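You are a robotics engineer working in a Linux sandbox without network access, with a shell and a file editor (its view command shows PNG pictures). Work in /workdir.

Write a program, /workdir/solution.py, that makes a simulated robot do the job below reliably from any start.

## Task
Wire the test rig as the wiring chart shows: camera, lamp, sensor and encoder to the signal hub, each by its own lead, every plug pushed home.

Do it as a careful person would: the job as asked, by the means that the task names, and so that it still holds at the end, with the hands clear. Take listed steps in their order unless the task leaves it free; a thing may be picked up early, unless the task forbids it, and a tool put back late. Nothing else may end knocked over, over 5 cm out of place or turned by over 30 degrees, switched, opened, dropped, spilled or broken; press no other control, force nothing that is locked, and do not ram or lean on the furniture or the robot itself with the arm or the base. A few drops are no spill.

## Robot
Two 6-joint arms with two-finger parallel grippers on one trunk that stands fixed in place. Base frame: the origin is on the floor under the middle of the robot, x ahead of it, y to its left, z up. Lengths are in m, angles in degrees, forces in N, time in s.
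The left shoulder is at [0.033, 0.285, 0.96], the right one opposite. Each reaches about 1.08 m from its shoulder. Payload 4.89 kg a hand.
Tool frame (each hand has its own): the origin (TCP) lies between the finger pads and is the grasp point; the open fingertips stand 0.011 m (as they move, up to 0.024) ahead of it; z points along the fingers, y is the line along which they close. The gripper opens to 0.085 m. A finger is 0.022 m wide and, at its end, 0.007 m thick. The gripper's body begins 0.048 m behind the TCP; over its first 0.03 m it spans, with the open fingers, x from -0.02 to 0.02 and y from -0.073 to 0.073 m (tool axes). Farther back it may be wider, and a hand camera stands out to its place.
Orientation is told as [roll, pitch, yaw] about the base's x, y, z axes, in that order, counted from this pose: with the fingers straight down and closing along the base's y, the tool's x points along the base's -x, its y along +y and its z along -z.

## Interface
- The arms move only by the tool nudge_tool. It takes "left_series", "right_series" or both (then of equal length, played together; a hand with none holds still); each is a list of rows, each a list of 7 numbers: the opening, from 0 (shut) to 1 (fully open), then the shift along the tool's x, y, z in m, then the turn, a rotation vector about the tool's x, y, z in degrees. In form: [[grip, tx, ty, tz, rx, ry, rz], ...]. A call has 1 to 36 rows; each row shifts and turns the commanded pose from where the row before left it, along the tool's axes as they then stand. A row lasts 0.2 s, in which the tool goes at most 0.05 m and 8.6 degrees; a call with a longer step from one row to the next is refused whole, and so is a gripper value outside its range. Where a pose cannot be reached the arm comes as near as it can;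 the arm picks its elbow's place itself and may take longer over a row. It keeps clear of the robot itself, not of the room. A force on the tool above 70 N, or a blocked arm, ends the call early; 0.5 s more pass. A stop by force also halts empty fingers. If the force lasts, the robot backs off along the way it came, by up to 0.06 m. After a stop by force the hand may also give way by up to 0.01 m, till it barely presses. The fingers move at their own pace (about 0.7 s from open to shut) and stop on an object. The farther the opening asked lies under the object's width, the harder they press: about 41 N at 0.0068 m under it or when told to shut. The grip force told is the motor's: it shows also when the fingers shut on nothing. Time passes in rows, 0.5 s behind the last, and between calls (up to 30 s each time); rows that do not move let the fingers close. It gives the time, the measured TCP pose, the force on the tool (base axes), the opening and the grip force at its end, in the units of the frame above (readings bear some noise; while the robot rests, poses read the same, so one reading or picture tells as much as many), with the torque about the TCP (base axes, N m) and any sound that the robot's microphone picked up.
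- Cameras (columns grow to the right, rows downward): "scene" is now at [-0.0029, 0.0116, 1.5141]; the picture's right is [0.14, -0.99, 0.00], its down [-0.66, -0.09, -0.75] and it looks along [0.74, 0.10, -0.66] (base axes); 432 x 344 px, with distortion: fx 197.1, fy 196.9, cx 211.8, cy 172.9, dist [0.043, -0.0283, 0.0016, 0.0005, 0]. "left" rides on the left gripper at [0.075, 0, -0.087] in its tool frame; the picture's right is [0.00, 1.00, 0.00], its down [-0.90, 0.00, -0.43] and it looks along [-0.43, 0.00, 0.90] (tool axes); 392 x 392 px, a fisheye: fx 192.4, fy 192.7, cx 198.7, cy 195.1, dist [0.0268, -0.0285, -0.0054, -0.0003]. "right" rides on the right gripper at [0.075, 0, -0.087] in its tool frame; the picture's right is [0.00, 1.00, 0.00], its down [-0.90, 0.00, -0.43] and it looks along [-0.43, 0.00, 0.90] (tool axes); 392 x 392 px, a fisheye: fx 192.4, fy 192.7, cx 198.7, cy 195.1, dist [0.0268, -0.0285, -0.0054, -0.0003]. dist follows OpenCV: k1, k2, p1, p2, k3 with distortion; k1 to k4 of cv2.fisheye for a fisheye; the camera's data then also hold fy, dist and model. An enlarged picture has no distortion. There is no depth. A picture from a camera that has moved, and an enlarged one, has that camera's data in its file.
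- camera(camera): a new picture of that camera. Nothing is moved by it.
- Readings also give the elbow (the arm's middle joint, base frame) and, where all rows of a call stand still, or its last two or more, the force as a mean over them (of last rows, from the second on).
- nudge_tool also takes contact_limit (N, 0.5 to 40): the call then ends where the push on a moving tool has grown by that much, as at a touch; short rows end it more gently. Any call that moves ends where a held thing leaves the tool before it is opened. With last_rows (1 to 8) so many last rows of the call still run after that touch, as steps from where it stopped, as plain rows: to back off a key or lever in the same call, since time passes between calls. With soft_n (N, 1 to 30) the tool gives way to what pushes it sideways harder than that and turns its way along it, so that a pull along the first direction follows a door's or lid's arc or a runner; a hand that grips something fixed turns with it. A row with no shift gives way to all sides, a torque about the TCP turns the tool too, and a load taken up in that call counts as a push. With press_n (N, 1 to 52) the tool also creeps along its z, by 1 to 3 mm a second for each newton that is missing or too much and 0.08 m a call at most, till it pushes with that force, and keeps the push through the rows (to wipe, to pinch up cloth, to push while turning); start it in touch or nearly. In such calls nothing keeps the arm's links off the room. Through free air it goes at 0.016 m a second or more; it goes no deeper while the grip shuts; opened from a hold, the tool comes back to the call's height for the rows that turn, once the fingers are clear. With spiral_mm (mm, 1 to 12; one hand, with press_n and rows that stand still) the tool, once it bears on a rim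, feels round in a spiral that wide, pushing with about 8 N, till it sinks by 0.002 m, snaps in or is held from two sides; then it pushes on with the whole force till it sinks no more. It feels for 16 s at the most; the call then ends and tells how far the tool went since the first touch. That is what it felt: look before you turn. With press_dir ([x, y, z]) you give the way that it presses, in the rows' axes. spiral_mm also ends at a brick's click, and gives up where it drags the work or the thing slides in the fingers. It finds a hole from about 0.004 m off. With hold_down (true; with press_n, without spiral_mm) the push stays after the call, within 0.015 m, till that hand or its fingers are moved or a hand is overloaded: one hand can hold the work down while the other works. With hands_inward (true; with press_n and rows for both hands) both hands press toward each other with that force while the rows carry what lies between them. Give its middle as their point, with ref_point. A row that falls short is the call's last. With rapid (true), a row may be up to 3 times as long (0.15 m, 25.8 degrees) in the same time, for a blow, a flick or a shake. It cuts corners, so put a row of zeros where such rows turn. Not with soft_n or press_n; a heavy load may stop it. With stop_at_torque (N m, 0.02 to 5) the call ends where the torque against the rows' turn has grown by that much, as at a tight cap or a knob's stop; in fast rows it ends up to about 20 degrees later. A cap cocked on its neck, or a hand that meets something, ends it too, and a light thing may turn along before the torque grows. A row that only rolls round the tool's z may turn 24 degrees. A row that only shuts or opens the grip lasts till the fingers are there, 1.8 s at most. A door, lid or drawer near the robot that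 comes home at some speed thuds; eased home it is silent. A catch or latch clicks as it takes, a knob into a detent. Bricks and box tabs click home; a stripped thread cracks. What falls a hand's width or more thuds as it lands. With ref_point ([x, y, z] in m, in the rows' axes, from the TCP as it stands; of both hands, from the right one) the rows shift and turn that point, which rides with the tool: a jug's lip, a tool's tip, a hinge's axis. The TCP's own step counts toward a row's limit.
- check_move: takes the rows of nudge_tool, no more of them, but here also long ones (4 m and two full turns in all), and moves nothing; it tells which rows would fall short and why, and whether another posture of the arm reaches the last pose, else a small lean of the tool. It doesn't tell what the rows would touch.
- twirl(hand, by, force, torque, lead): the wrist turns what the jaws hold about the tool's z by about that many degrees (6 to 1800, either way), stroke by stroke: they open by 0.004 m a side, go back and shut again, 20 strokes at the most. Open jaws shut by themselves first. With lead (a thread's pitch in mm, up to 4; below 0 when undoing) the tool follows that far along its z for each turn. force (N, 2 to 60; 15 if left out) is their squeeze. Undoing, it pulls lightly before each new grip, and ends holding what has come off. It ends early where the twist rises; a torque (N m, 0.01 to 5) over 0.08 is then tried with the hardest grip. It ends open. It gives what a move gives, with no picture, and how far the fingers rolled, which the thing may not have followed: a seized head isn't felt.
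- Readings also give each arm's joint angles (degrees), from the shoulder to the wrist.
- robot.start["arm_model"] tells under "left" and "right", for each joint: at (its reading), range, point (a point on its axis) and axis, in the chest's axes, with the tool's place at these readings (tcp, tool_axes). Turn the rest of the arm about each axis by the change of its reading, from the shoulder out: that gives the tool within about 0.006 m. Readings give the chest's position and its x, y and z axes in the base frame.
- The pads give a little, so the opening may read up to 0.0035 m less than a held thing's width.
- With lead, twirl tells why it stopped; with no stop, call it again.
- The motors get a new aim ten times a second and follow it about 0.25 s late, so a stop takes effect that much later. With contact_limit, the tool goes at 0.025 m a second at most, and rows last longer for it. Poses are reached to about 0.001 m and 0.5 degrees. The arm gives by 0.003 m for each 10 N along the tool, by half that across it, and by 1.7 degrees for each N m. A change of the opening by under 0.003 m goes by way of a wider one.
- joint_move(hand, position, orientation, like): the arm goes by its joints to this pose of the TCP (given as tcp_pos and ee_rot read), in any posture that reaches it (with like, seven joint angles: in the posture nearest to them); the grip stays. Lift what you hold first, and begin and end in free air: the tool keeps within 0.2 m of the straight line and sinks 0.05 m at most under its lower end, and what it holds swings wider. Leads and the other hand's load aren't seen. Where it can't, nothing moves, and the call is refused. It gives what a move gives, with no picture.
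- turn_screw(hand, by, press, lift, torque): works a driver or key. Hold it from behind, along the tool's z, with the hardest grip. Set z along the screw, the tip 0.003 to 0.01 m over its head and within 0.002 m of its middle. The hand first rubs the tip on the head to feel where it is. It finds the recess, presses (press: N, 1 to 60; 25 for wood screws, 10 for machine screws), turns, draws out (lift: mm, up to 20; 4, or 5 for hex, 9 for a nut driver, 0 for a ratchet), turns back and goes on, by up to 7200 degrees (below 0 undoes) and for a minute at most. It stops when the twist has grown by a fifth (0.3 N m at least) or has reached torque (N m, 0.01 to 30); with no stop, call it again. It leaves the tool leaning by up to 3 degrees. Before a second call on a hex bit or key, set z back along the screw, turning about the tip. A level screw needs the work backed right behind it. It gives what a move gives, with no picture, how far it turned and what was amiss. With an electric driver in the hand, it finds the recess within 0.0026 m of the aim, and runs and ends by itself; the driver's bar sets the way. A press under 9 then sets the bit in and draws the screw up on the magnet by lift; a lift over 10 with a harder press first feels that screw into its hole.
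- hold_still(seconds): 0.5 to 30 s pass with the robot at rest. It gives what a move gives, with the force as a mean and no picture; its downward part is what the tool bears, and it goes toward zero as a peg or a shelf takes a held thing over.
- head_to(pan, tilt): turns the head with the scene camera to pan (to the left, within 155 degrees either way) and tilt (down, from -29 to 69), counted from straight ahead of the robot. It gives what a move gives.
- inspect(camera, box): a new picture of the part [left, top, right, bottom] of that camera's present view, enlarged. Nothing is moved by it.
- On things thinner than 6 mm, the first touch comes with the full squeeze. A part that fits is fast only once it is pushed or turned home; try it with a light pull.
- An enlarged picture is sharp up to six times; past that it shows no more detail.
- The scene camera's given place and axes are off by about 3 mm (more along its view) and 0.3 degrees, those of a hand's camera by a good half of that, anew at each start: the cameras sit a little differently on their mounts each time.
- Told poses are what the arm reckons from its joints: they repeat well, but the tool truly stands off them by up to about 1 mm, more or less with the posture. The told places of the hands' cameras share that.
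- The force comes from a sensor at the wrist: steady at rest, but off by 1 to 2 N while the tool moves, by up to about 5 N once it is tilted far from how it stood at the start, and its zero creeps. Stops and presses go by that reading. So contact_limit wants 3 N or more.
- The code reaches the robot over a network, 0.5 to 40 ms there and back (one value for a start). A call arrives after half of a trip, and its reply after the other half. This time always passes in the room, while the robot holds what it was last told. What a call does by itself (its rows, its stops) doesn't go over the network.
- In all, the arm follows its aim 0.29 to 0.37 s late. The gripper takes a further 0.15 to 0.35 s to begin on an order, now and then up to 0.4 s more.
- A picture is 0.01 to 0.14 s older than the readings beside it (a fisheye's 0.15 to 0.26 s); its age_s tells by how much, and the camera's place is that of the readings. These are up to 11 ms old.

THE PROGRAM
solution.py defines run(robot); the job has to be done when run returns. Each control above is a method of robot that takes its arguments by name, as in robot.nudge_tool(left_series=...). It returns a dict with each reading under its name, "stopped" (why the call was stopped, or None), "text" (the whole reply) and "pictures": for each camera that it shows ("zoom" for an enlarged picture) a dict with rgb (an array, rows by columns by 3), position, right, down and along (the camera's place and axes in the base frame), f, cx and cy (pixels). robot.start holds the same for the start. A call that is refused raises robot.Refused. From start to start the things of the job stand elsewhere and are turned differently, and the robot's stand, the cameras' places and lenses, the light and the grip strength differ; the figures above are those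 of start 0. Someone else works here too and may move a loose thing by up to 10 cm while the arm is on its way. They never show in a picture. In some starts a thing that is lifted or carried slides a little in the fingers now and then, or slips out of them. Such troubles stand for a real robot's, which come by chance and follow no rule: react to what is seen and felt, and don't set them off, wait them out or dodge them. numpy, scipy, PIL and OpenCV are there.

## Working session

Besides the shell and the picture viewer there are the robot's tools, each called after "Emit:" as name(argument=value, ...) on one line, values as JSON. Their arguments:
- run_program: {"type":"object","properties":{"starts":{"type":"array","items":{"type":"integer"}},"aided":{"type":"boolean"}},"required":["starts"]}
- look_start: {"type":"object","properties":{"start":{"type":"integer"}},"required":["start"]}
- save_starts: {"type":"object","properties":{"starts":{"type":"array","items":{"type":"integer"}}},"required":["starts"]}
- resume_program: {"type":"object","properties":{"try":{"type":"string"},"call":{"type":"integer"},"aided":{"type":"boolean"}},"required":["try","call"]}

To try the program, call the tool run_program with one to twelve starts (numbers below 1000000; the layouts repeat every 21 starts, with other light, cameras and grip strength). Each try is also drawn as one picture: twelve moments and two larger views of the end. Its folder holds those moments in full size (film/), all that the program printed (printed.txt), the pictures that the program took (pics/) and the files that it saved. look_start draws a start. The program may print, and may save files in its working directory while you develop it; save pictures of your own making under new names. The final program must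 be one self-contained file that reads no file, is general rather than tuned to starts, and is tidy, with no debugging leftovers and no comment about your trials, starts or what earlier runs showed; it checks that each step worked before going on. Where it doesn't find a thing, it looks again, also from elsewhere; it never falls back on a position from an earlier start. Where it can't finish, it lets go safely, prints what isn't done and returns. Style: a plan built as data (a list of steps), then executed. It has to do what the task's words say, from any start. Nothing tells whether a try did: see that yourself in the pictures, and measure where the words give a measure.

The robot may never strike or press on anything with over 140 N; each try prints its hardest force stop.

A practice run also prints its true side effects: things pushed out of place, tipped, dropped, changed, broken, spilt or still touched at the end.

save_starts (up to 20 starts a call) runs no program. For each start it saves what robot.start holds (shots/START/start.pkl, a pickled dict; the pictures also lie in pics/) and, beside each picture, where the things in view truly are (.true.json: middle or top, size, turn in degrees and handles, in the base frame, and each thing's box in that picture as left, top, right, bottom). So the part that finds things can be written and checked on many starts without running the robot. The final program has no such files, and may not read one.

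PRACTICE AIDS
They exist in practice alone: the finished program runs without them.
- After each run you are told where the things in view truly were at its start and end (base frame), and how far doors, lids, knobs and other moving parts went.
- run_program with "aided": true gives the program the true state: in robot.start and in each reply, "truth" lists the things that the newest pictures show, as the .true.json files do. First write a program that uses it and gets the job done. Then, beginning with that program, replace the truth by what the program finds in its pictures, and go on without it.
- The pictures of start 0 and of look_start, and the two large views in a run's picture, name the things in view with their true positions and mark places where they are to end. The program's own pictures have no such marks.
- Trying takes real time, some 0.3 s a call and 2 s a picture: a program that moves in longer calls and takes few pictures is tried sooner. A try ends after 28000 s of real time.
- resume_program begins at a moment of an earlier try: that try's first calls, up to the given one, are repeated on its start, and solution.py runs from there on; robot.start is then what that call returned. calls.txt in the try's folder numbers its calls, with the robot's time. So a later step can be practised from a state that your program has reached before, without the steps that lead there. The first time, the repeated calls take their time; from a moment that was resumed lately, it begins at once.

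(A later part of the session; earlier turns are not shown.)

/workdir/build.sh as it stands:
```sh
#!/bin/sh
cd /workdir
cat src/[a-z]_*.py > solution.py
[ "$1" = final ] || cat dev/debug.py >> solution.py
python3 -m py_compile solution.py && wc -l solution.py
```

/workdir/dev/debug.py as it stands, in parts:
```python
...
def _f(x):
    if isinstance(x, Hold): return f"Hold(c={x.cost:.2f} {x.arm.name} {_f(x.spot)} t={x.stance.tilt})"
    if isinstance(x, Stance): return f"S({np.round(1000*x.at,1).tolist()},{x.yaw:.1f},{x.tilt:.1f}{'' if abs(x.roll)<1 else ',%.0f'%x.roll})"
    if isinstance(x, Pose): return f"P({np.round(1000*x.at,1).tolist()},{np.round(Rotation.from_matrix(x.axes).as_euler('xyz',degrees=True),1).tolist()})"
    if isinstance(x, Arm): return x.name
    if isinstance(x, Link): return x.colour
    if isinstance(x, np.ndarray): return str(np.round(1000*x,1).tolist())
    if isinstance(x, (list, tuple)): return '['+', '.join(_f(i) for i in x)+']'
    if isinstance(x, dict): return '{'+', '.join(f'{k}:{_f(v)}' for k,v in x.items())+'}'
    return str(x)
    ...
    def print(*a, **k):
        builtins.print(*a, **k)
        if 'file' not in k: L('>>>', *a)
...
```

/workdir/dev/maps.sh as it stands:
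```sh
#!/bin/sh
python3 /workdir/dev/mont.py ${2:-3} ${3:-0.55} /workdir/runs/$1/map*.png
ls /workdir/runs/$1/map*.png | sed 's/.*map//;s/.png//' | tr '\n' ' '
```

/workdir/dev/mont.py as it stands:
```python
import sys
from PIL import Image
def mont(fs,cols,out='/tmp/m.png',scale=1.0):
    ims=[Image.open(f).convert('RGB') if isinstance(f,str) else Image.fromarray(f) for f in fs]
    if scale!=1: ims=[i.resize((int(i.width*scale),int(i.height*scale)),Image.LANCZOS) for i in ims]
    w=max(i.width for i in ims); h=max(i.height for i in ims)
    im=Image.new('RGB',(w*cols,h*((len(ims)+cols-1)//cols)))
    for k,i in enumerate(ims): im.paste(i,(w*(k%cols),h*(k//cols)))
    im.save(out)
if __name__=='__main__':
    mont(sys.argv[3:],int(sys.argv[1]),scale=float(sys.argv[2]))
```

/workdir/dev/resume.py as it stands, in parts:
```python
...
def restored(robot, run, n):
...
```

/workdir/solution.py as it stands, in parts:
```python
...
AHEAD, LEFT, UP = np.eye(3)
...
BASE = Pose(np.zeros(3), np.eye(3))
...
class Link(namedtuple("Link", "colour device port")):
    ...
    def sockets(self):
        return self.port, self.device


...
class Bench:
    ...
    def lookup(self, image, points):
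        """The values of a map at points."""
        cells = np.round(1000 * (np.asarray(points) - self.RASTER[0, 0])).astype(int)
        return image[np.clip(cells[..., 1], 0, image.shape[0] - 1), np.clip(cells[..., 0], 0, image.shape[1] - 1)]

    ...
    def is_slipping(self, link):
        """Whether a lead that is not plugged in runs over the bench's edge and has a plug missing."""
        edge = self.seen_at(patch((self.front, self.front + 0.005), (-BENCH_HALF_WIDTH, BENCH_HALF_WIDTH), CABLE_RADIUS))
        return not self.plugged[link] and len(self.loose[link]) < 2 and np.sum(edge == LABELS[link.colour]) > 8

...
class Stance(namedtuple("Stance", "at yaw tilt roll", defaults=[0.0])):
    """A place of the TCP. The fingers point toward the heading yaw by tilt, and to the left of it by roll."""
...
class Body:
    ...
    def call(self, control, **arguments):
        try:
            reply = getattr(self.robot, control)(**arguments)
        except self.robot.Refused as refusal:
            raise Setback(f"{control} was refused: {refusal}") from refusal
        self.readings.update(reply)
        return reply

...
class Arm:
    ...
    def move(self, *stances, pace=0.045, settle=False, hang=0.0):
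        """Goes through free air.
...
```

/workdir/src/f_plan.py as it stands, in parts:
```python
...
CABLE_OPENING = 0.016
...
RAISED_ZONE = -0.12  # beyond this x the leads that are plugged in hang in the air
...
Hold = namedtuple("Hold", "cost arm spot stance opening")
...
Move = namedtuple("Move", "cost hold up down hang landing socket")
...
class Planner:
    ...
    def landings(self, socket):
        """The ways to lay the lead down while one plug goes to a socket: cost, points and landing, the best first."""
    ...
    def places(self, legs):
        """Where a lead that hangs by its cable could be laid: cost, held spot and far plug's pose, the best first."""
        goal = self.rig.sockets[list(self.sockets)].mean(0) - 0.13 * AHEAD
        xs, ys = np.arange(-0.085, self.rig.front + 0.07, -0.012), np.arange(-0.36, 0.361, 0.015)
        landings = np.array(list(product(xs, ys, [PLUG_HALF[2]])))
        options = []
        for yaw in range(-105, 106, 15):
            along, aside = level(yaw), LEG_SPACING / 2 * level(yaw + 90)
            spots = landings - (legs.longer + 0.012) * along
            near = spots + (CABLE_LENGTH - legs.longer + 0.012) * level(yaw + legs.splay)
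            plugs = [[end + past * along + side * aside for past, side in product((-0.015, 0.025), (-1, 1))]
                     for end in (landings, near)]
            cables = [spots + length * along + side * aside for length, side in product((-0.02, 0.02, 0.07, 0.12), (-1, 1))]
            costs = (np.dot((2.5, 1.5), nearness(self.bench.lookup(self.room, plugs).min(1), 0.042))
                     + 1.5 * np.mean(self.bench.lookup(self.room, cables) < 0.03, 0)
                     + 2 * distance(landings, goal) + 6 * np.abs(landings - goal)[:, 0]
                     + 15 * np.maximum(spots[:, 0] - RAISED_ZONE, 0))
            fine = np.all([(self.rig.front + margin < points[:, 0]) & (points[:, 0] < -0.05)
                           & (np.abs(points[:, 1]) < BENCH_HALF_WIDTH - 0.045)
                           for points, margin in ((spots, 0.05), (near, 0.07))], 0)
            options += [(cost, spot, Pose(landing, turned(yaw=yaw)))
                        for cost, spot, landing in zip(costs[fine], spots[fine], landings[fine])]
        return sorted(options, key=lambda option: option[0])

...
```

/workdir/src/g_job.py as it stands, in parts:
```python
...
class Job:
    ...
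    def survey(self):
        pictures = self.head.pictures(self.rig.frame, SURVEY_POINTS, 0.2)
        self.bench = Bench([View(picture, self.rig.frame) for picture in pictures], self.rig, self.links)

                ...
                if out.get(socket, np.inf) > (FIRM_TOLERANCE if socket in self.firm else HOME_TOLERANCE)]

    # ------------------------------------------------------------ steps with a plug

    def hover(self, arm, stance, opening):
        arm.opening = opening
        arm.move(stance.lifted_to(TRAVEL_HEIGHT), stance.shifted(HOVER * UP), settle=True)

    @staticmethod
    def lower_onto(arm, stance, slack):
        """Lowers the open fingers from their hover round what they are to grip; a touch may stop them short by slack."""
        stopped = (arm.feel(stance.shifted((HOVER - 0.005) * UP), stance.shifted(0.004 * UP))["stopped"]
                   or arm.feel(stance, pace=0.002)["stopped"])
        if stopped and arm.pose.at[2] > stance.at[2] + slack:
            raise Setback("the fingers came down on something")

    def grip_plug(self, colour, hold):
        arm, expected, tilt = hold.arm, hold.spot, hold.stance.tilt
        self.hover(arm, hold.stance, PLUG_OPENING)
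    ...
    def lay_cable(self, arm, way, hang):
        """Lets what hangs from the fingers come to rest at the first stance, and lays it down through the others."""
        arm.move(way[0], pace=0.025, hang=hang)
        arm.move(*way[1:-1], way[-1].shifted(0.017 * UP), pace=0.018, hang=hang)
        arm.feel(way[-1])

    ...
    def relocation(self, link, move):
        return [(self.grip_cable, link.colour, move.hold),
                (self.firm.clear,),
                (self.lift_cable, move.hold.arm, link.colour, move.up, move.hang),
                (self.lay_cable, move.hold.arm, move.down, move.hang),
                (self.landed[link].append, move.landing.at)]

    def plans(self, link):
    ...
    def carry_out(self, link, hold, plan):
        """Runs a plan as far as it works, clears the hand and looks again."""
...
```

View /tmp/m.png

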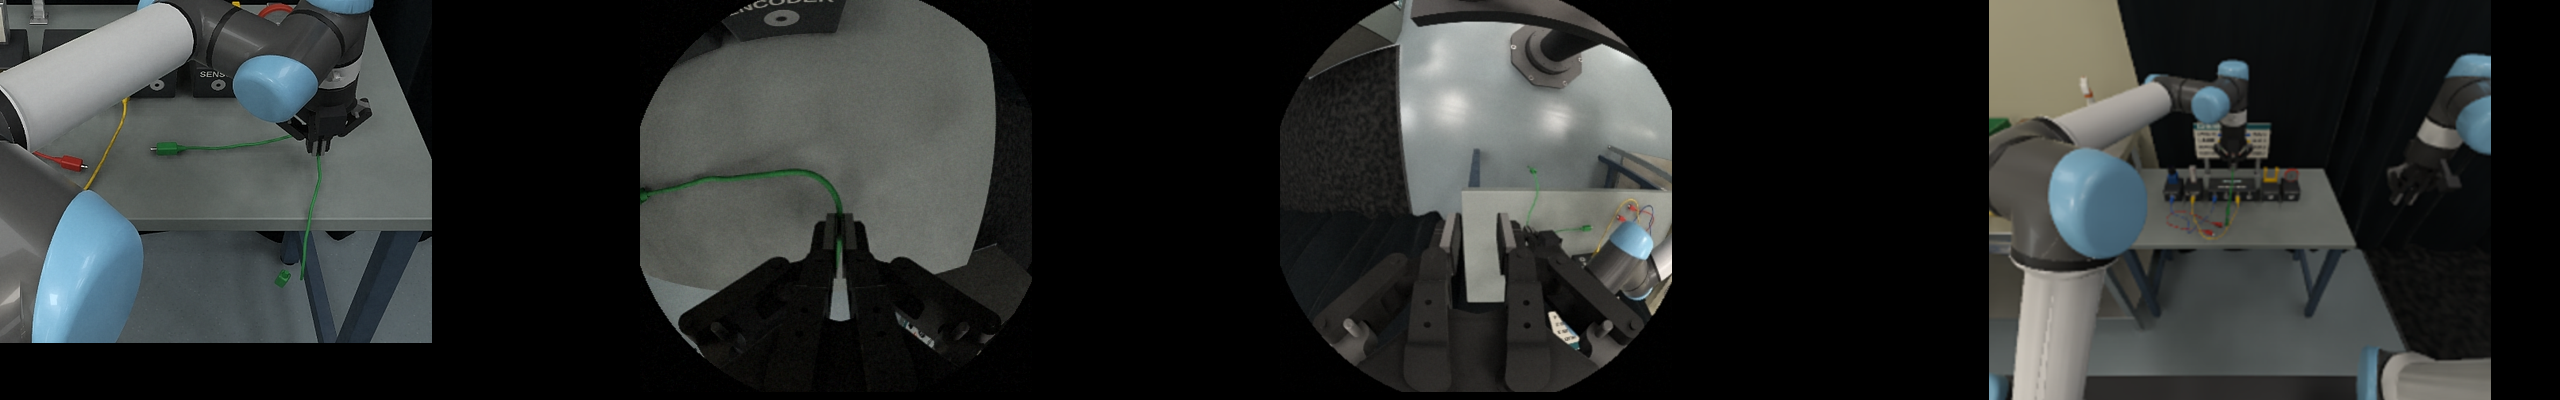

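```bash
cd /workdir; cat > dev/t_reloc.py <<'EOF'
import sys,re,glob,ast,numpy as np
for d in sorted(sum([glob.glob(f'/workdir/runs/{p}*') for p in sys.argv[1:]],[])):
    t=open(d+'/log.txt').read()
    for m in re.finditer(r'#(\d+) t=\S+ lift_cable (\w+) (\w+) .*?\] (\S+)\n#\d+ t=\S+ lay_cable \w+ \[S\(\[(\S+), (\S+), .*S\(\[(\S+), (\S+), \S+\],(\S+?),.*\n(?:.*\n)*?#\d+ stock.*\n((?:.*\n){4})',t):
        lo=[l for l in m[10].split('\n') if l.strip().startswith(m[3])][0]
        land=re.search(r'append \[(\S+), (\S+),',m[0])
        print(d.split('/')[-1],m[1],m[3][0],'hang',m[4][:5],'start',m[5],m[6],'end',m[7],m[8],'land',land and land.groups(),lo.split('loose')[1])
EOF
python3 dev/t_reloc.py 024 025 026 027 028 030
```

```text
024_start1 111 g hang 0.254 start -133.0 -7.0 end -138.4 -306.1 land ('-133.0', '-75.0')  [(-123, -73, 84), (-79, -107, 92)]
024_start13 111 g hang 0.305 start -94.9 -7.3 end -188.3 -346.0 land ('-109.0', '-75.0')  [(-56, -233, 36), (-86, -108, 60)]
024_start14 111 g hang 0.237 start -133.0 -7.0 end -135.7 -291.5 land ('-133.0', '-75.0')  [(-171, -91, 84), (-107, -82, 92)]
024_start17 111 g hang 0.345 start -157.0 -7.0 end -164.3 -392.9 land ('-157.0', '-75.0')  [(-152, -389, -44), (-176, -172, 52)]
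024_start2 167 g hang 0.252 start -133.0 -52.0 end -138.5 -348.7 land ('-133.0', '-120.0')  [(-125, -136, 92), (-180, -156, 92)]
024_start4 132 r hang 0.254 start -141.4 -385.7 end -133.0 -93.0 land ('-133.0', '-330.0')  [(-92, -294, -84), (-136, -314, -84)]
026_start135 131 g hang 0.245 start -133.0 -7.0 end -135.7 -299.0 land ('-133.0', '-75.0')  [(-143, -77, 76), (-86, -101, 76)]
026_start158 150 r hang 0.242 start -129.7 -356.0 end -121.0 -75.5 land ('-121.0', '-300.0')  [(-73, -283, -76), (-141, -292, -92)]
026_start180 268 r hang 0.359 start -71.1 -7.5 end -180.8 -396.2 land ('-85.0', '-75.0')  [(-114, -152, 60), (-129, -397, -12)]
026_start205 149 r hang 0.245 start -129.8 -356.0 end -121.0 -73.0 land ('-121.0', '-300.0')  [(-76, -282, -76), (-131, -283, -76)]
026_start228 111 g hang 0.237 start -133.0 -7.0 end -139.9 -285.1 land ('-133.0', '-75.0')  [(-129, -81, 92), (-87, -89, 108)]
026_start228 169 r hang 0.264 start -145.0 -383.0 end -145.0 -68.0 land ('-145.0', '-315.0')  [(-101, -259, -84), (-151, -295, -84)]
026_start231 139 g hang 0.242 start -133.0 -7.0 end -135.7 -296.5 land ('-133.0', '-75.0')  [(-122, -70, 92)]
026_start231 190 g hang 0.245 start -103.4 -305.7 end -179.8 -20.7 land ('-121.0', '-240.0')  [(-84, -211, -76), (-144, -234, -76)]
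026_start231 247 r hang 0.237 start -141.6 -355.9 end -133.0 -80.5 land ('-133.0', '-300.0')  [(-145, -296, -84), (-104, -292, -84)]
026_start24 150 r hang 0.259 start -129.6 -370.9 end -121.0 -73.0 land ('-121.0', '-315.0')  [(-181, -272, -100), (-147, -242, -172)]
026_start256 111 g hang 0.251 start -133.0 -7.0 end -135.7 -305.9 land ('-133.0', '-75.0')  [(-101, -95, 100), (-163, -102, 100)]
026_start256 129 r hang 0.254 start -79.4 99.3 end -158.3 393.9 land ('-97.0', '165.0')  [(-127, 149, -84), (-117, 171, 124)]
026_start256 186 r hang 0.245 start -140.1 -343.8 end -133.0 -58.0 land ('-133.0', '-285.0')  [(-154, -275, -92), (-114, -266, -84)]
026_start69 111 g hang 0.240 start -133.0 -7.0 end -138.0 -290.8 land ('-133.0', '-75.0')  [(-99, -91, 92), (-159, -88, 76)]
026_start91 111 g hang 0.242 start -133.0 -22.0 end -135.8 -311.5 land ('-133.0', '-90.0')  [(-169, -107, 92), (-105, -103, 92)]
026_start91 168 r hang 0.245 start -140.2 -373.9 end -133.0 -88.0 land ('-133.0', '-315.0')  [(-87, -298, -84), (-149, -301, -84)]
027_start327 151 g hang 0.334 start -157.0 -7.0 end -164.4 -383.0 land ('-157.0', '-75.0')  [(-49, -309, 28), (-151, -105, 76)]
027_start345 121 g hang 0.254 start -133.0 -7.0 end -138.2 -305.9 land ('-133.0', '-75.0')  [(-150, -86, 76), (-95, -110, 84)]
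027_start393 111 g hang 0.43 start -139.0 -122.7 end -133.0 352.0 land ('-133.0', '-60.0')  [(-115, -48, -108), (-176, 337, -148)]
027_start393 170 r hang 0.240 start -157.0 -112.0 end -163.6 -392.4 land ('-157.0', '-180.0')  [(-90, -204, 84), (-208, -190, 100)]
027_start437 111 g hang 0.345 start -157.0 -7.0 end -164.3 -393.0 land ('-157.0', '-75.0')  [(-180, -188, 44), (-140, -391, -12)]
027_start463 111 g hang 0.247 start -133.0 -7.0 end -138.4 -298.6 land ('-133.0', '-75.0')  [(-133, -67, 84), (-88, -100, 92)]
027_start485 111 g hang 0.252 start -133.0 -52.0 end -138.5 -348.7 land ('-133.0', '-120.0')  [(-189, -209, 140), (-133, -132, 108)]
027_start485 210 r hang 0.240 start -142.5 -356.6 end -133.0 -78.0 land None  [(-50, -85, -132), (-143, -103, -116)]
027_start517 111 g hang 0.285 start -165.9 -356.1 end -157.0 -33.0 land ('-157.0', '-300.0')  [(-108, -211, -76), (-149, -283, -84)]
027_start517 168 r hang 0.242 start -142.1 -356.3 end -133.0 -75.5 land ('-133.0', '-300.0')  [(-148, -286, -108), (-128, -287, -76)]
027_start517 200 r hang 0.240 start -103.4 -425.7 end -178.5 -145.6 land ('-121.0', '-360.0')  [(-125, -355, -92)]
027_start517 229 r hang 0.237 start -160.2 -124.4 end -165.5 -402.3 land ('-157.0', '-195.0')  [(-175, -197, 92), (-129, -205, 92)]
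028_start527 73 r hang 0.264 start -79.4 20.7 end -163.8 -280.7 land ('-97.0', '-45.0')  [(-29, -78, 28), (-155, -59, 68)]
028_start534 130 g hang 0.271 start -141.4 -370.8 end -133.0 -61.0 land ('-133.0', '-315.0')  [(-82, -243, -100), (-137, -292, -84)]
028_start544 265 r hang 0.240 start -67.4 -24.3 end -142.5 -304.4 land ('-85.0', '-90.0')  [(-125, -101, 60), (-54, -116, 92)]
030_start632 111 g hang 0.252 start -133.0 -37.0 end -138.5 -333.7 land ('-133.0', '-105.0')  [(-183, -139, 100), (-114, -124, 92)]
030_start633 149 r hang 0.247 start -141.5 -370.8 end -133.0 -85.5 land ('-133.0', '-315.0')  [(-179, -289, -92), (-127, -310, -92)]
030_start636 111 g hang 0.242 start -133.0 -7.0 end -138.0 -293.3 land ('-133.0', '-75.0')  [(-148, -88, 76), (-100, -92, 92)]
030_start639 121 g hang 0.247 start -133.0 -7.0 end -135.7 -301.5 land ('-133.0', '-75.0')  [(-151, -76, 84), (-94, -101, 84)]
030_start641 171 r hang 0.245 start -112.4 -353.8 end -179.8 -80.7 land ('-121.0', '-300.0')  [(-76, -268, -60), (-152, -292, -68)]
030_start642 121 g hang 0.337 start -157.0 -7.0 end -164.4 -385.5 land ('-157.0', '-75.0')  [(-167, -209, 84), (-115, -365, 4)]
030_start642 193 r hang 0.412 start -160.4 -95.7 end -157.0 364.0 land ('-157.0', '-30.0')  [(-174, 25, -76), (-121, 339, -20)]
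030_start643 111 g hang 0.307 start -94.9 -7.3 end -188.9 -348.4 land ('-109.0', '-75.0')  [(-126, -89, 76), (-59, -238, 52)]
030_start643 168 r hang 0.252 start -142.2 -341.3 end -133.0 -50.5 land ('-133.0', '-285.0')  [(-101, -275, -84), (-182, -245, -84)]
030_start644 146 g hang 0.237 start -133.0 -7.0 end -135.7 -291.5 land ('-133.0', '-75.0')  []
030_start645 111 g hang 0.43 start -139.0 -122.8 end -133.0 352.0 land ('-133.0', '-60.0')  [(-93, -56, -84), (-176, 337, -148)]
030_start645 184 r hang 0.240 start -133.0 -112.0 end -139.8 -392.6 land ('-133.0', '-180.0')  [(-92, -201, 92), (-174, -188, 92)]
030_start646 163 r hang 0.25 start -141.6 -355.9 end -133.0 -68.0 land ('-133.0', '-300.0')  [(-147, -282, -84), (-105, -281, -84)]
030_start647 111 g hang 0.342 start -157.0 -7.0 end -164.3 -390.5 land ('-157.0', '-75.0')  [(-158, -175, 52), (-178, -389, -52)]
```

```bash
cd /workdir; python3 - <<'EOF'
p='src/f_plan.py'; s=open(p).read()
s=s.replace("goal = self.rig.sockets[list(self.sockets)].mean(0) - 0.13 * AHEAD","goal = self.rig.sockets[list(self.sockets)].mean(0) - 0.11 * AHEAD")
s=s.replace('''                     + 15 * np.maximum(spots[:, 0] - RAISED_ZONE, 0))
''','''                     + 20 * np.maximum(self.rig.front + 0.125 - landings[:, 0], 0)
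                     + 15 * np.maximum(spots[:, 0] - RAISED_ZONE, 0) * (self.bench.lookup(self.room_to_fixed, spots) < 0.04))
''')
open(p,'w').write(s)
p='src/g_job.py'; s=open(p).read()
s=s.replace('''    @staticmethod
    def has_lead_on_fingers(arm):
''','''    def keep_on_bench(self, link, move):
        """Lifts a laid lead that is still held and lays it anew, for as long as a plug hangs over the bench's edge."""
        for _ in range(4):
            self.survey()
            if not self.bench.is_slipping(link):
                return
            move.hold.arm.move(*move.down[-2::-1], pace=0.015, hang=move.hang)
            self.body.call("hold_still", seconds=5.0)
            self.lay_cable(move.hold.arm, move.down, move.hang)

    @staticmethod
    def has_lead_on_fingers(arm):
''')
s=s.replace('''                (self.lay_cable, move.hold.arm, move.down, move.hang),
''','''                (self.lay_cable, move.hold.arm, move.down, move.hang),
                (self.keep_on_bench, link, move),
''')
open(p,'w').write(s)
p='dev/debug.py'; s=open(p).read()
s=s.replace("    if isinstance(x, Hold):","    if isinstance(x, Move): return 'move'\n    if isinstance(x, Hold):")
open(p,'w').write(s)
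EOF
cat > /tmp/exp.py <<'EOF'
def run(robot):
    job = restored(robot, '030_start644', 141)
    arm = job.arms[0]; arm.opening = 0.0
    S = lambda p, y, t, r=0: Stance(np.array(p) / 1000, y, t, r)
    way = [S([-133.0, -7.0, 296.0],180.0,-0.0), S([-133.0, -27.0, 261.0],180.0,-0.0), S([-133.0, -131.5, 199.2],180.0,-0.0), S([-133.0, -219.4, 118.5],180.0,-0.0), S([-135.7, -291.5, 31.1],180.0,-6.7,7)]
    hold = Hold(0, arm, BASE, way[0], CABLE_OPENING)
    link = job.links[2]
    job.carry_out(link, hold, [(job.keep_on_bench, link, Move(0, hold, None, way, 0.2375, None, None))])
EOF
./build.sh && cat dev/resume.py /tmp/exp.py >> solution.py
```

```text
1681 solution.py
```

Emit:
resume_program(try="030_start644", call=151)

```text
start 644: the program crashed; ended at 294 s after 4 calls; force stops 0; side effects: green lead is still touched; picture: runs/033_start644/film.png
truly, at the start (base frame, m): blue lead middle [0.683, -0.192, 0.743]; blue plug middle [0.686, -0.063, 0.747], turned -171.0 degrees; blue plug middle [0.639, -0.071, 0.747], turned -171.0 degrees; yellow lead middle [0.76, -0.139, 0.743]; yellow plug middle [0.776, -0.011, 0.747], turned -176.0 degrees; yellow plug middle [0.728, -0.014, 0.747], turned -176.0 degrees; green lead middle [0.703, 0.277, 0.743]; green plug middle [0.732, 0.152, 0.747], turned 24.0 degrees; green plug middle [0.776, 0.171, 0.747], turned 24.0 degrees; red lead middle [0.714, 0.188, 0.748]; red plug middle [0.637, 0.087, 0.747], turned -26.0 degrees; red plug middle [0.681, 0.066, 0.747], turned -26.0 degrees; wash bowl middle [0.7, 0.62, 0.938], turned 180.0 degrees
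truly, at the end (base frame, m): blue lead middle [0.701, 0.179, 0.768]; blue plug middle [0.809, 0.275, 0.77], turned 90.0 degrees; blue plug middle [0.809, 0.09, 0.77], turned -135.0 degrees; yellow lead middle [0.69, 0.088, 0.755]; yellow plug middle [0.809, -0.01, 0.77], turned 90.0 degrees; yellow plug middle [0.809, 0.185, 0.77], turned 90.0 degrees; green lead middle [0.657, -0.23, 0.734]; green plug middle [0.711, -0.071, 0.747], turned -177.0 degrees; green plug middle [0.548, -0.26, 0.624], turned -106.0 degrees; red lead middle [0.708, 0.202, 0.745]; red plug middle [0.643, 0.104, 0.747], turned -20.0 degrees; red plug middle [0.683, 0.067, 0.747], turned -18.0 degrees
Traceback (most recent call last):
  File "solution.py", line 1719, in run
    job.carry_out(link, hold, [(job.keep_on_bench, link, Move(0, hold, None, way, 0.2375, None, None))])
    ~~~~~~~~~~~~~^^^^^^^^^^^^^^^^^^^^^^^^^^^^^^^^^^^^^^^^^^^^^^^^^^^^^^^^^^^^^^^^^^^^^^^^^^^^^^^^^^^^^^^
  File "solution.py", line 1531, in carry_out
    if not attempt(plan):
           ~~~~~~~^^^^^^
  File "solution.py", line 1179, in attempt
    execute(plan)
    ~~~~~~~^^^^^^
  File "solution.py", line 1604, in execute
    action(*arguments)
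    ~~~~~~^^^^^^^^^^^^
  File "solution.py", line 1425, in keep_on_bench
    self.survey()
    ~~~~~~~~~~~^^
  File "solution.py", line 1270, in survey
    self.bench = Bench([View(picture, self.rig.frame) for picture in pictures], self.rig, self.links)
                 ~~~~~^^^^^^^^^^^^^^^^^^^^^^^^^^^^^^^^^^^^^^^^^^^^^^^^^^^^^^^^^^^^^^^^^^^^^^^^^^^^^^^
  File "solution.py", line 1635, in _logged_stock
    _stock(b, views, rig, links)
    ~~~~~~^^^^^^^^^^^^^^^^^^^^^^
  File "solution.py", line 535, in __init__
    self.loose[link] = self.loose_plugs(link.colour, list(self.plugged[link].values()))
                       ~~~~~~~~~~~~~~~~^^^^^^^^^^^^^^^^^^^^^^^^^^^^^^^^^^^^^^^^^^^^^^^^
  File "solution.py", line 590, in loose_plugs
    spot = raster[row, column]
           ~~~~~~^^^^^^^^^^^^^
IndexError: index 427 is out of bounds for axis 1 with size 401
```

```bash
cd /workdir; ./build.sh; grep -E "stock|green|>>>" runs/033_start644/log.txt; dev/maps.sh 033_start644 2 0.8
```

```text
1681 solution.py
#141 stock front -0.237
       green in {} loose [(-92, 135, -68), (-48, 156, -68)]
#142 t=None keep_on_bench green move
141 
```

View /tmp/m.png

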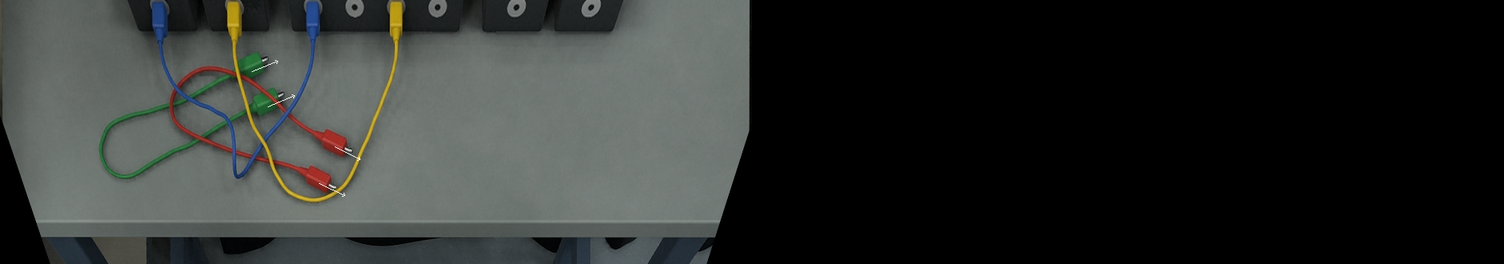

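```bash
cd /workdir; cat src/b_view.py src/c_rig.py
```

```text
# ---------------------------------------------------------------- pictures

class View:
    """A picture with the camera that took it, placed in a given frame and shifted there by a correction."""

    def __init__(self, picture, frame=BASE, correction=0.0):
        self.rgb = np.asarray(picture["rgb"])
        axes = np.stack([picture[key] for key in ("right", "down", "along")], 1)
        self.pose = frame.inverse().then(Pose(np.array(picture["position"], float), axes)).shifted(correction)
        self.focal = np.array([picture["f"], picture.get("fy", picture["f"])])
        self.centre = np.array([picture["cx"], picture["cy"]])
        self.fisheye = picture.get("model") == "fisheye"
        self.size = np.array(self.rgb.shape[1::-1])

    def project(self, points):
        """Pixels of points: exact in enlarged pictures, good enough to aim in wide ones."""
        local = self.pose.local(points)
        if self.fisheye:
            off_axis = np.maximum(np.linalg.norm(local[..., :2], axis=-1, keepdims=True), 1e-9)
            flat = local[..., :2] * np.arctan2(off_axis, local[..., 2:]) / off_axis
        else:
            flat = local[..., :2] / np.maximum(local[..., 2:], 1e-6)
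        return flat * self.focal + self.centre

    def box_round(self, point, radius):
        """The part of the picture to enlarge so as to see this far to either side of a point."""
        half = np.minimum(self.focal[0] * radius / distance(point, self.pose.at) / self.size[0], 0.45) * self.size
        middle = np.clip(self.project(point), half + 1, self.size - half - 1)
        return [int(round(edge)) for edge in (*(middle - half), *(middle + half))]

    def rays(self, pixels):
        flat = (np.asarray(pixels) - self.centre) / self.focal
        return unit(np.concatenate([flat, np.ones_like(flat[..., :1])], -1) @ self.pose.axes.T)

    def onto(self, points, plane_point, normal):
        """Slides points along their lines of sight onto a plane."""
        sight = np.asarray(points) - self.pose.at
        return self.pose.at + sight * ((plane_point - self.pose.at) @ normal / (sight @ normal))[..., None]

    def margin(self, points):
        """How many pixels inside the picture each point lies."""
        pixels = self.project(points)
        return np.minimum(pixels, self.size - 1 - pixels).min(-1)

    def sample(self, image, points, mode=cv2.INTER_LINEAR):
        pixels = self.project(points).astype(np.float32)
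        return cv2.remap(image, pixels[..., 0], pixels[..., 1], mode)

    def seen_at(self, points):
        """The lead colours that show at a raster of points."""
        return self.sample(self.labels, points, cv2.INTER_NEAREST)

    @cached_property
    def grey(self):
        return self.rgb.astype(np.float32).mean(2)

    @cached_property
    def hsv(self):
        """Hue, saturation and value, with the colour cast of the grey parts taken out."""
        rgb = self.rgb.astype(np.float32)
        high, low = rgb.max(2), rgb.min(2)
        greys = rgb[(high - low < 0.3 * high) & (high > 50)]
        if len(greys) > 500:
            rgb = rgb / np.median(greys / greys.mean(1, keepdims=True), 0).astype(np.float32)
        return cv2.split(cv2.cvtColor(cv2.GaussianBlur(rgb, (0, 0), 0.6), cv2.COLOR_RGB2HSV))

    @cached_property
    def chroma(self):
        return self.hsv[1] * self.hsv[2]

    @cached_property
    def labels(self):
        """Each pixel's lead colour: a value of LABELS, else 0."""
        hue, saturation, _ = self.hsv
        nearby = cv2.dilate(self.chroma, np.ones((5, 5), np.uint8))
        coloured = (saturation > 0.3) & (self.chroma > np.maximum(20, 0.4 * nearby))
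        labels = np.zeros(hue.shape, np.uint8)
        for colour, middle in HUES.items():
            labels[coloured & (np.abs(wrap(hue - middle)) < 24)] = LABELS[colour]
        return labels


def mosaic(views, layer, points, mode=cv2.INTER_LINEAR):
    """Samples a layer at a raster of points, each from the picture that shows it best."""
    best = np.argmax([view.margin(points) for view in views], 0)
    return np.choose(best, [view.sample(getattr(view, layer), points, mode) for view in views])


def peaks(score, threshold, spacing):
    """Local maxima as (value, column, row), best first, to a fraction of a pixel."""
    size = 2 * int(spacing) + 1
    tops = (score > threshold) & (score >= cv2.dilate(score, np.ones((size, size), np.uint8)))
    found = []
    for row, column in np.argwhere(tops[1:-1, 1:-1]) + 1:
        lines = score[row, column - 1:column + 2], score[row - 1:row + 2, column]
        shift = [0.5 * (a - c) / min(a - 2 * b + c, -1e-9) for a, b, c in lines]
        found.append((float(score[row, column]), column + shift[0], row + shift[1]))
    return sorted(found, reverse=True)


def ring_match(image, pixel, radius):
    """How well each spot of a head-on picture matches a socket's ring, out to a radius."""
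    half = int(round(radius / pixel))
    out = pixel * np.hypot(*np.mgrid[-half:half + 1, -half:half + 1])
    ring = np.clip(np.minimum(out - HOLE_RADIUS, RING_RADIUS - out) / pixel + 0.5, 0, 1)
    ring = cv2.GaussianBlur(ring.astype(np.float32), (0, 0), 0.7)
    return np.pad(cv2.matchTemplate(image, ring, cv2.TM_CCOEFF_NORMED), half)


def spot_ring(view, expected, reach, radius):
    """Where a ring shows on the faces within reach of its expected place, or None."""
    pixel = 0.0004
    half = int((reach + radius) / pixel) + 2
    across, down = -pixel * LEFT, -pixel * UP
    corner = expected - half * (across + down)
    image = view.sample(view.grey, grid(corner, across, down, 2 * half + 1, 2 * half + 1))
    found = peaks(ring_match(image, pixel, radius), 0.7, 10)
    return corner + found[0][1] * across + found[0][2] * down if found else None


# ---------------------------------------------------------------- the rig and its chart

class Link(namedtuple("Link", "colour device port")):
    """A row of the chart: a lead's colour and the numbers of its two sockets."""

    @property
    def sockets(self):
        return self.port, self.device


def rings_in(views, middle):
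    """The longest row of rings in head camera pictures, from the left, on an upright plane through a point."""
    pixel = 0.001
    across, down = -pixel * LEFT, -pixel * UP
    corner = middle - 500 * across - 250 * down
    image = mosaic(views, "grey", grid(corner, across, down, 1000, 500))
    score = np.max([ring_match(image, pixel * scale, 0.0135) for scale in (0.75, 0.87, 1.0, 1.15, 1.3)], 0)
    rings = np.array([corner + u * across + v * down for _, u, v in peaks(score, 0.68, 12)[:30]])
    row = []
    for first in range(len(rings)):
        for second in range(first):
            along = unit(rings[first] - rings[second])
            near = np.linalg.norm(np.cross(rings - rings[first], along), axis=1) < 0.003
            if abs(along[2]) < 0.3 and near.sum() > len(row):
                row = list(rings[near])
    return np.array(sorted(row, key=lambda ring: -ring[1]))


def front_edge(views):
    """The x at which the bench's top ends."""
    points = patch((-0.36, -0.1), (-0.3, 0.3), 0.0)
    profile = np.percentile(mosaic(views, "grey", points), 75, axis=0)
    drops = np.flatnonzero(profile[:-6] < 0.87 * profile[6:])
    return points[0, drops[-1] if len(drops) else 0, 0]


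class Rig:
    """The row of sockets, and the x of the bench's front edge.

    The hub's four ports stand closest together, and their pitch gives the scale.
    """

    def __init__(self, pictures, rings):
        view = View(pictures[0])
        sight = view.onto(rings, rings.mean(0), UP) - view.pose.at
        gaps = distance(sight[1:], sight[:-1])
        first = int(np.argmin([gaps[k:k + 3].sum() for k in range(len(gaps) - 2)]))
        places = view.pose.at + sight * 3 * PORT_PITCH / gaps[first:first + 3].sum()
        slope = np.polyfit(places[:, 1], places[:, 0], 1)[0]
        self.frame = Pose(places.mean(0) - SOCKET_HEIGHT * UP, turned(yaw=-np.degrees(np.arctan(slope))))
        self.sockets = self.frame.local(places) * LEFT + SOCKET_HEIGHT * UP
        self.ports = list(range(first, first + 4))
        self.devices = [k for k in range(len(places)) if k not in self.ports]
        self.front = front_edge([View(picture, self.frame) for picture in pictures])

    def seat(self, socket):
        """The pose of a plug that is home in a socket."""
        return BASE.shifted(self.sockets[socket] - PLUG_HALF[0] * AHEAD)

    def label(self, views, socket):
        """The lettering over a socket, as an ink picture."""
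        pixel = 0.0005
        half = 0.015 if socket in self.ports else 0.033
        points = grid(self.sockets[socket] + [0.0, half, 0.0315], -pixel * LEFT, -pixel * UP, int(2 * half / pixel), 39)
        view = max(views, key=lambda view: view.margin(self.sockets[socket]))
        return view.sample(view.grey, points, cv2.INTER_CUBIC)

    def offset_in(self, view):
        """By how much the row stands off its expected pose in a hand camera's picture, or None."""
        pairs = [(socket, spot_ring(view, socket, 0.018, 0.0135)) for socket in self.sockets if view.margin(socket) > 25]
        pairs = [(socket, ring) for socket, ring in pairs if ring is not None]
        if len(pairs) < 4:
            return None
        sockets, rings = np.array(pairs).transpose(1, 0, 2)

        def offset(change):
            return Pose(0.01 * change[:3], turned(yaw=0.4 * change[3]))

        def misfit(change):
            return np.append((view.project(offset(change).world(sockets)) - view.project(rings)) / 0.4, change)

        fit = least_squares(misfit, np.zeros(4), loss="soft_l1")
        return offset(fit.x) if np.median(np.abs(fit.fun)) < 2.5 else None


def ink_mask(ink):
    low, high = np.percentile(ink, [30, 99])
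    return ink >= low + 0.45 * (high - low)


def lettering(ink):
    """Lettering cut to its bounds and brought to one size, for comparing."""
    rows, columns = np.nonzero(ink_mask(ink))
    cut = ink[rows.min():rows.max() + 1, columns.min():columns.max() + 1]
    shape = cv2.GaussianBlur(cv2.resize(cut, (64, 20), interpolation=cv2.INTER_LINEAR), (0, 0), 1.0).ravel()
    return (shape - shape.mean()) / (shape.std() * np.sqrt(shape.size) + 1e-9)


def last_letter(ink):
    columns = np.flatnonzero(ink_mask(ink).any(0))
    breaks = np.flatnonzero(np.diff(columns) > 2)
    first = columns[breaks[-1] + 1] if len(breaks) else columns[0]
    return ink[:, max(first - 2, 0):columns[-1] + 3]


def pair_up(printed, labels):
    """For each piece of lettering the label that reads the same, or None if one is in doubt."""
    likeness = np.array([[lettering(a) @ lettering(b) for b in labels] for a in printed])
    rows, columns = linear_sum_assignment(-likeness)
    return columns if likeness[rows, columns].min() > 0.45 else None


def read_chart(view, middle, rig, rig_views):
    """The chart's rows from the top, or None. A row reads: device, coloured lead, hub port."""
    pixel = 0.0005
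    across, down = -pixel * LEFT, -pixel * UP
    points = grid(middle - 600 * across - 450 * down, across, down, 1200, 900)
    grey = view.sample(view.grey, points, cv2.INTER_CUBIC)
    colours = view.seen_at(points)
    bright = (grey > 0.6 * np.percentile(grey, 98)).astype(np.uint8)
    bright = cv2.morphologyEx(bright, cv2.MORPH_OPEN, np.ones((7, 7), np.uint8))
    outlines = cv2.findContours(bright, cv2.RETR_EXTERNAL, cv2.CHAIN_APPROX_SIMPLE)[0]
    rows = []
    for colour, label in LABELS.items():
        _, _, boxes, middles = cv2.connectedComponentsWithStats((colours == label).astype(np.uint8))
        for (left, _, width, height, _), (column, row) in zip(boxes[1:], middles[1:]):
            boards = [o for o in outlines if cv2.pointPolygonTest(o, (float(column), float(row)), False) > 0]
            if width > max(120, 5 * height) and boards:
                edge, _, span, _ = cv2.boundingRect(boards[0])
                ink = -grey[int(row - 0.115 * width):int(row + 0.07 * width)]
                words = ink[:, edge + 10:left - 6], ink[:, left + width + 6:edge + span - 10]
                if all(word.size for word in words):
                    rows.append((row, colour, *words))
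    rows.sort(key=lambda row: row[0])
    if len({row[1] for row in rows}) != len(rig.devices) or len(rows) != len(rig.devices):
        return None
    devices = pair_up([row[2] for row in rows], [rig.label(rig_views, k) for k in rig.devices])
    ports = pair_up([last_letter(row[3]) for row in rows], [rig.label(rig_views, k) for k in rig.ports])
    if devices is None or ports is None:
        return None
    return [Link(row[1], rig.devices[d], rig.ports[p]) for row, d, p in zip(rows, devices, ports)]
```

```bash
cd /workdir; sed -i 's|/ min(a - 2 \* b + c, -1e-9)|/ min((a - b) + (c - b), -1e-9)|' src/b_view.py; grep -n "(a - b)" src/b_view.py; ./build.sh && cat dev/resume.py /tmp/exp.py >> solution.py
```

```text
96:        shift = [0.5 * (a - c) / min((a - b) + (c - b), -1e-9) for a, b, c in lines]
1681 solution.py
```

Emit:
resume_program(try="030_start644", call=151)

```text
start 644: the program ran to its end; ended at 328 s after 20 calls; force stops 0; side effects: none; picture: runs/034_start644/film.png
truly, at the start (base frame, m): blue lead middle [0.683, -0.192, 0.743]; blue plug middle [0.686, -0.063, 0.747], turned -171.0 degrees; blue plug middle [0.639, -0.071, 0.747], turned -171.0 degrees; yellow lead middle [0.76, -0.139, 0.743]; yellow plug middle [0.776, -0.011, 0.747], turned -176.0 degrees; yellow plug middle [0.728, -0.014, 0.747], turned -176.0 degrees; green lead middle [0.703, 0.277, 0.743]; green plug middle [0.732, 0.152, 0.747], turned 24.0 degrees; green plug middle [0.776, 0.171, 0.747], turned 24.0 degrees; red lead middle [0.714, 0.188, 0.748]; red plug middle [0.637, 0.087, 0.747], turned -26.0 degrees; red plug middle [0.681, 0.066, 0.747], turned -26.0 degrees; wash bowl middle [0.7, 0.62, 0.938], turned 180.0 degrees
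truly, at the end (base frame, m): blue lead middle [0.701, 0.179, 0.768]; blue plug middle [0.809, 0.275, 0.77], turned 90.0 degrees; blue plug middle [0.809, 0.09, 0.77], turned -135.0 degrees; yellow lead middle [0.69, 0.088, 0.755]; yellow plug middle [0.809, -0.01, 0.77], turned 90.0 degrees; yellow plug middle [0.809, 0.185, 0.77], turned 90.0 degrees; green lead middle [0.683, -0.198, 0.743]; green plug middle [0.718, -0.07, 0.747], turned -178.0 degrees; green plug middle [0.654, -0.076, 0.748], turned 167.0 degrees; red lead middle [0.708, 0.202, 0.745]; red plug middle [0.643, 0.104, 0.747], turned -20.0 degrees; red plug middle [0.683, 0.067, 0.747], turned -18.0 degrees; wash bowl middle [0.7, 0.62, 0.938], turned 180.0 degrees
```

```bash
cd /workdir; ./build.sh; grep -E "stock|green|>>>" runs/034_start644/log.txt; dev/maps.sh 034_start644 2 0.8
```

```text
1681 solution.py
#141 stock front -0.237
       green in {} loose [(-92, 135, -68), (-48, 156, -68)]
#142 t=None keep_on_bench green move
#145 stock front -0.237
       green in {} loose [(-114, -84, 92)]
#153 stock front -0.237
       green in {} loose [(-107, -84, 92), (-170, -91, 76)]
#161 stock front -0.237
       green in {} loose [(-107, -83, 92), (-171, -89, 76)]
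141 145 153 161 
```

View /tmp/m.png

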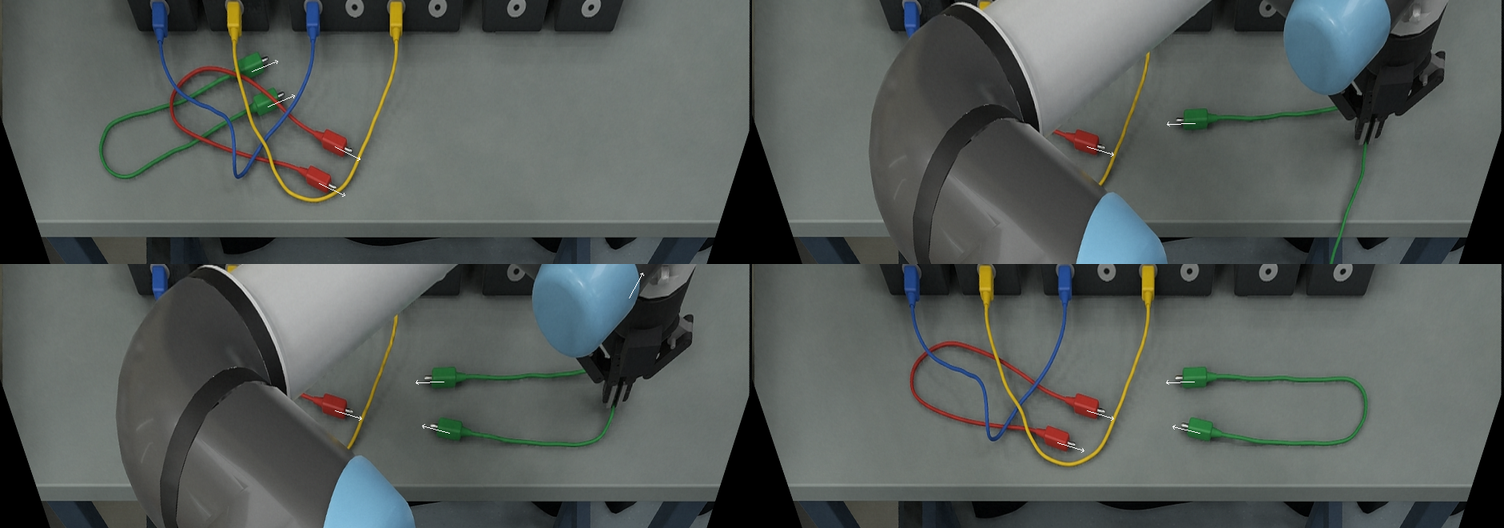

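```bash
cd /workdir; dev/steps.sh 030_start649; python3 dev/mont.py 3 0.55 $(ls runs/030_start649/map*.png | head -21)
```

```text
030_start649
#28 blue plug r (-121,-192|108) c0.00 land(-166,174) plug>2
#49 blue plug l (-161,185|44) c0.00 plug>0
#67 yellow plug l (-116,-92|52) c0.21 land(-111,-109) plug>1 HOOKED
#92 yellow plug l (-192,-81|-76) c0.00 plug>4
#110 green plug l (-45,106|-76) c1.50 t30 land(-110,-166) plug>3
#131 green plug r (-18,24|0) c0.00 PULL land(-146,-238) plug>3
#152 green plug r (-114,-242|-44) c0.00 plug>6
#170 green plug l (-19,24|0) c0.00 seat>3
#184 red plug r (-132,-56|-116) c0.00 [pop] land(-111,-253) plug>5
#207 blue plug l (-16,258|0) c0.00 seat>0
#221 blue plug l (-15,259|0) c0.00 PULL [pop] land(-110,266) plug>2
#242 blue plug l (-128,19|-20) c0.00 !fingers shut to 0.0213 m, not on the blue plug alone
#255 green plug r (-15,-168|0) c0.00 seat>6
#269 green plug r (-15,-169|0) c0.00 PULL [pop] [thud] land(-164,-99) plug>3
#290 green plug l (-15,24|0) c0.00 PULL [pop] land(-110,-166) plug>3
#311 red plug r (-15,-75|0) c0.00 PULL [pop] land(-148,-326) plug>5
#332 red plug r (-153,-313|-76) c0.00 plug>7
#350 blue plug l (-15,74|0) c0.00 PULL [pop] land(-146,338) plug>2
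#371 blue plug l (-228,314|68) c0.00 plug>0
#389 green plug r (-179,-73|-36) c0.00 plug>6
#407 yellow plug l (-15,-25|0) c0.00 seat>4
#421 yellow plug l (-15,170|0) c0.00 seat>1
#435 green plug l (-15,24|0) c0.00 seat>3
#449 red plug r (-15,-75|0) c0.00 seat>5
#463 red plug r (-15,-259|0) c0.00 seat>7 !all leads are connected as the chart shows
```

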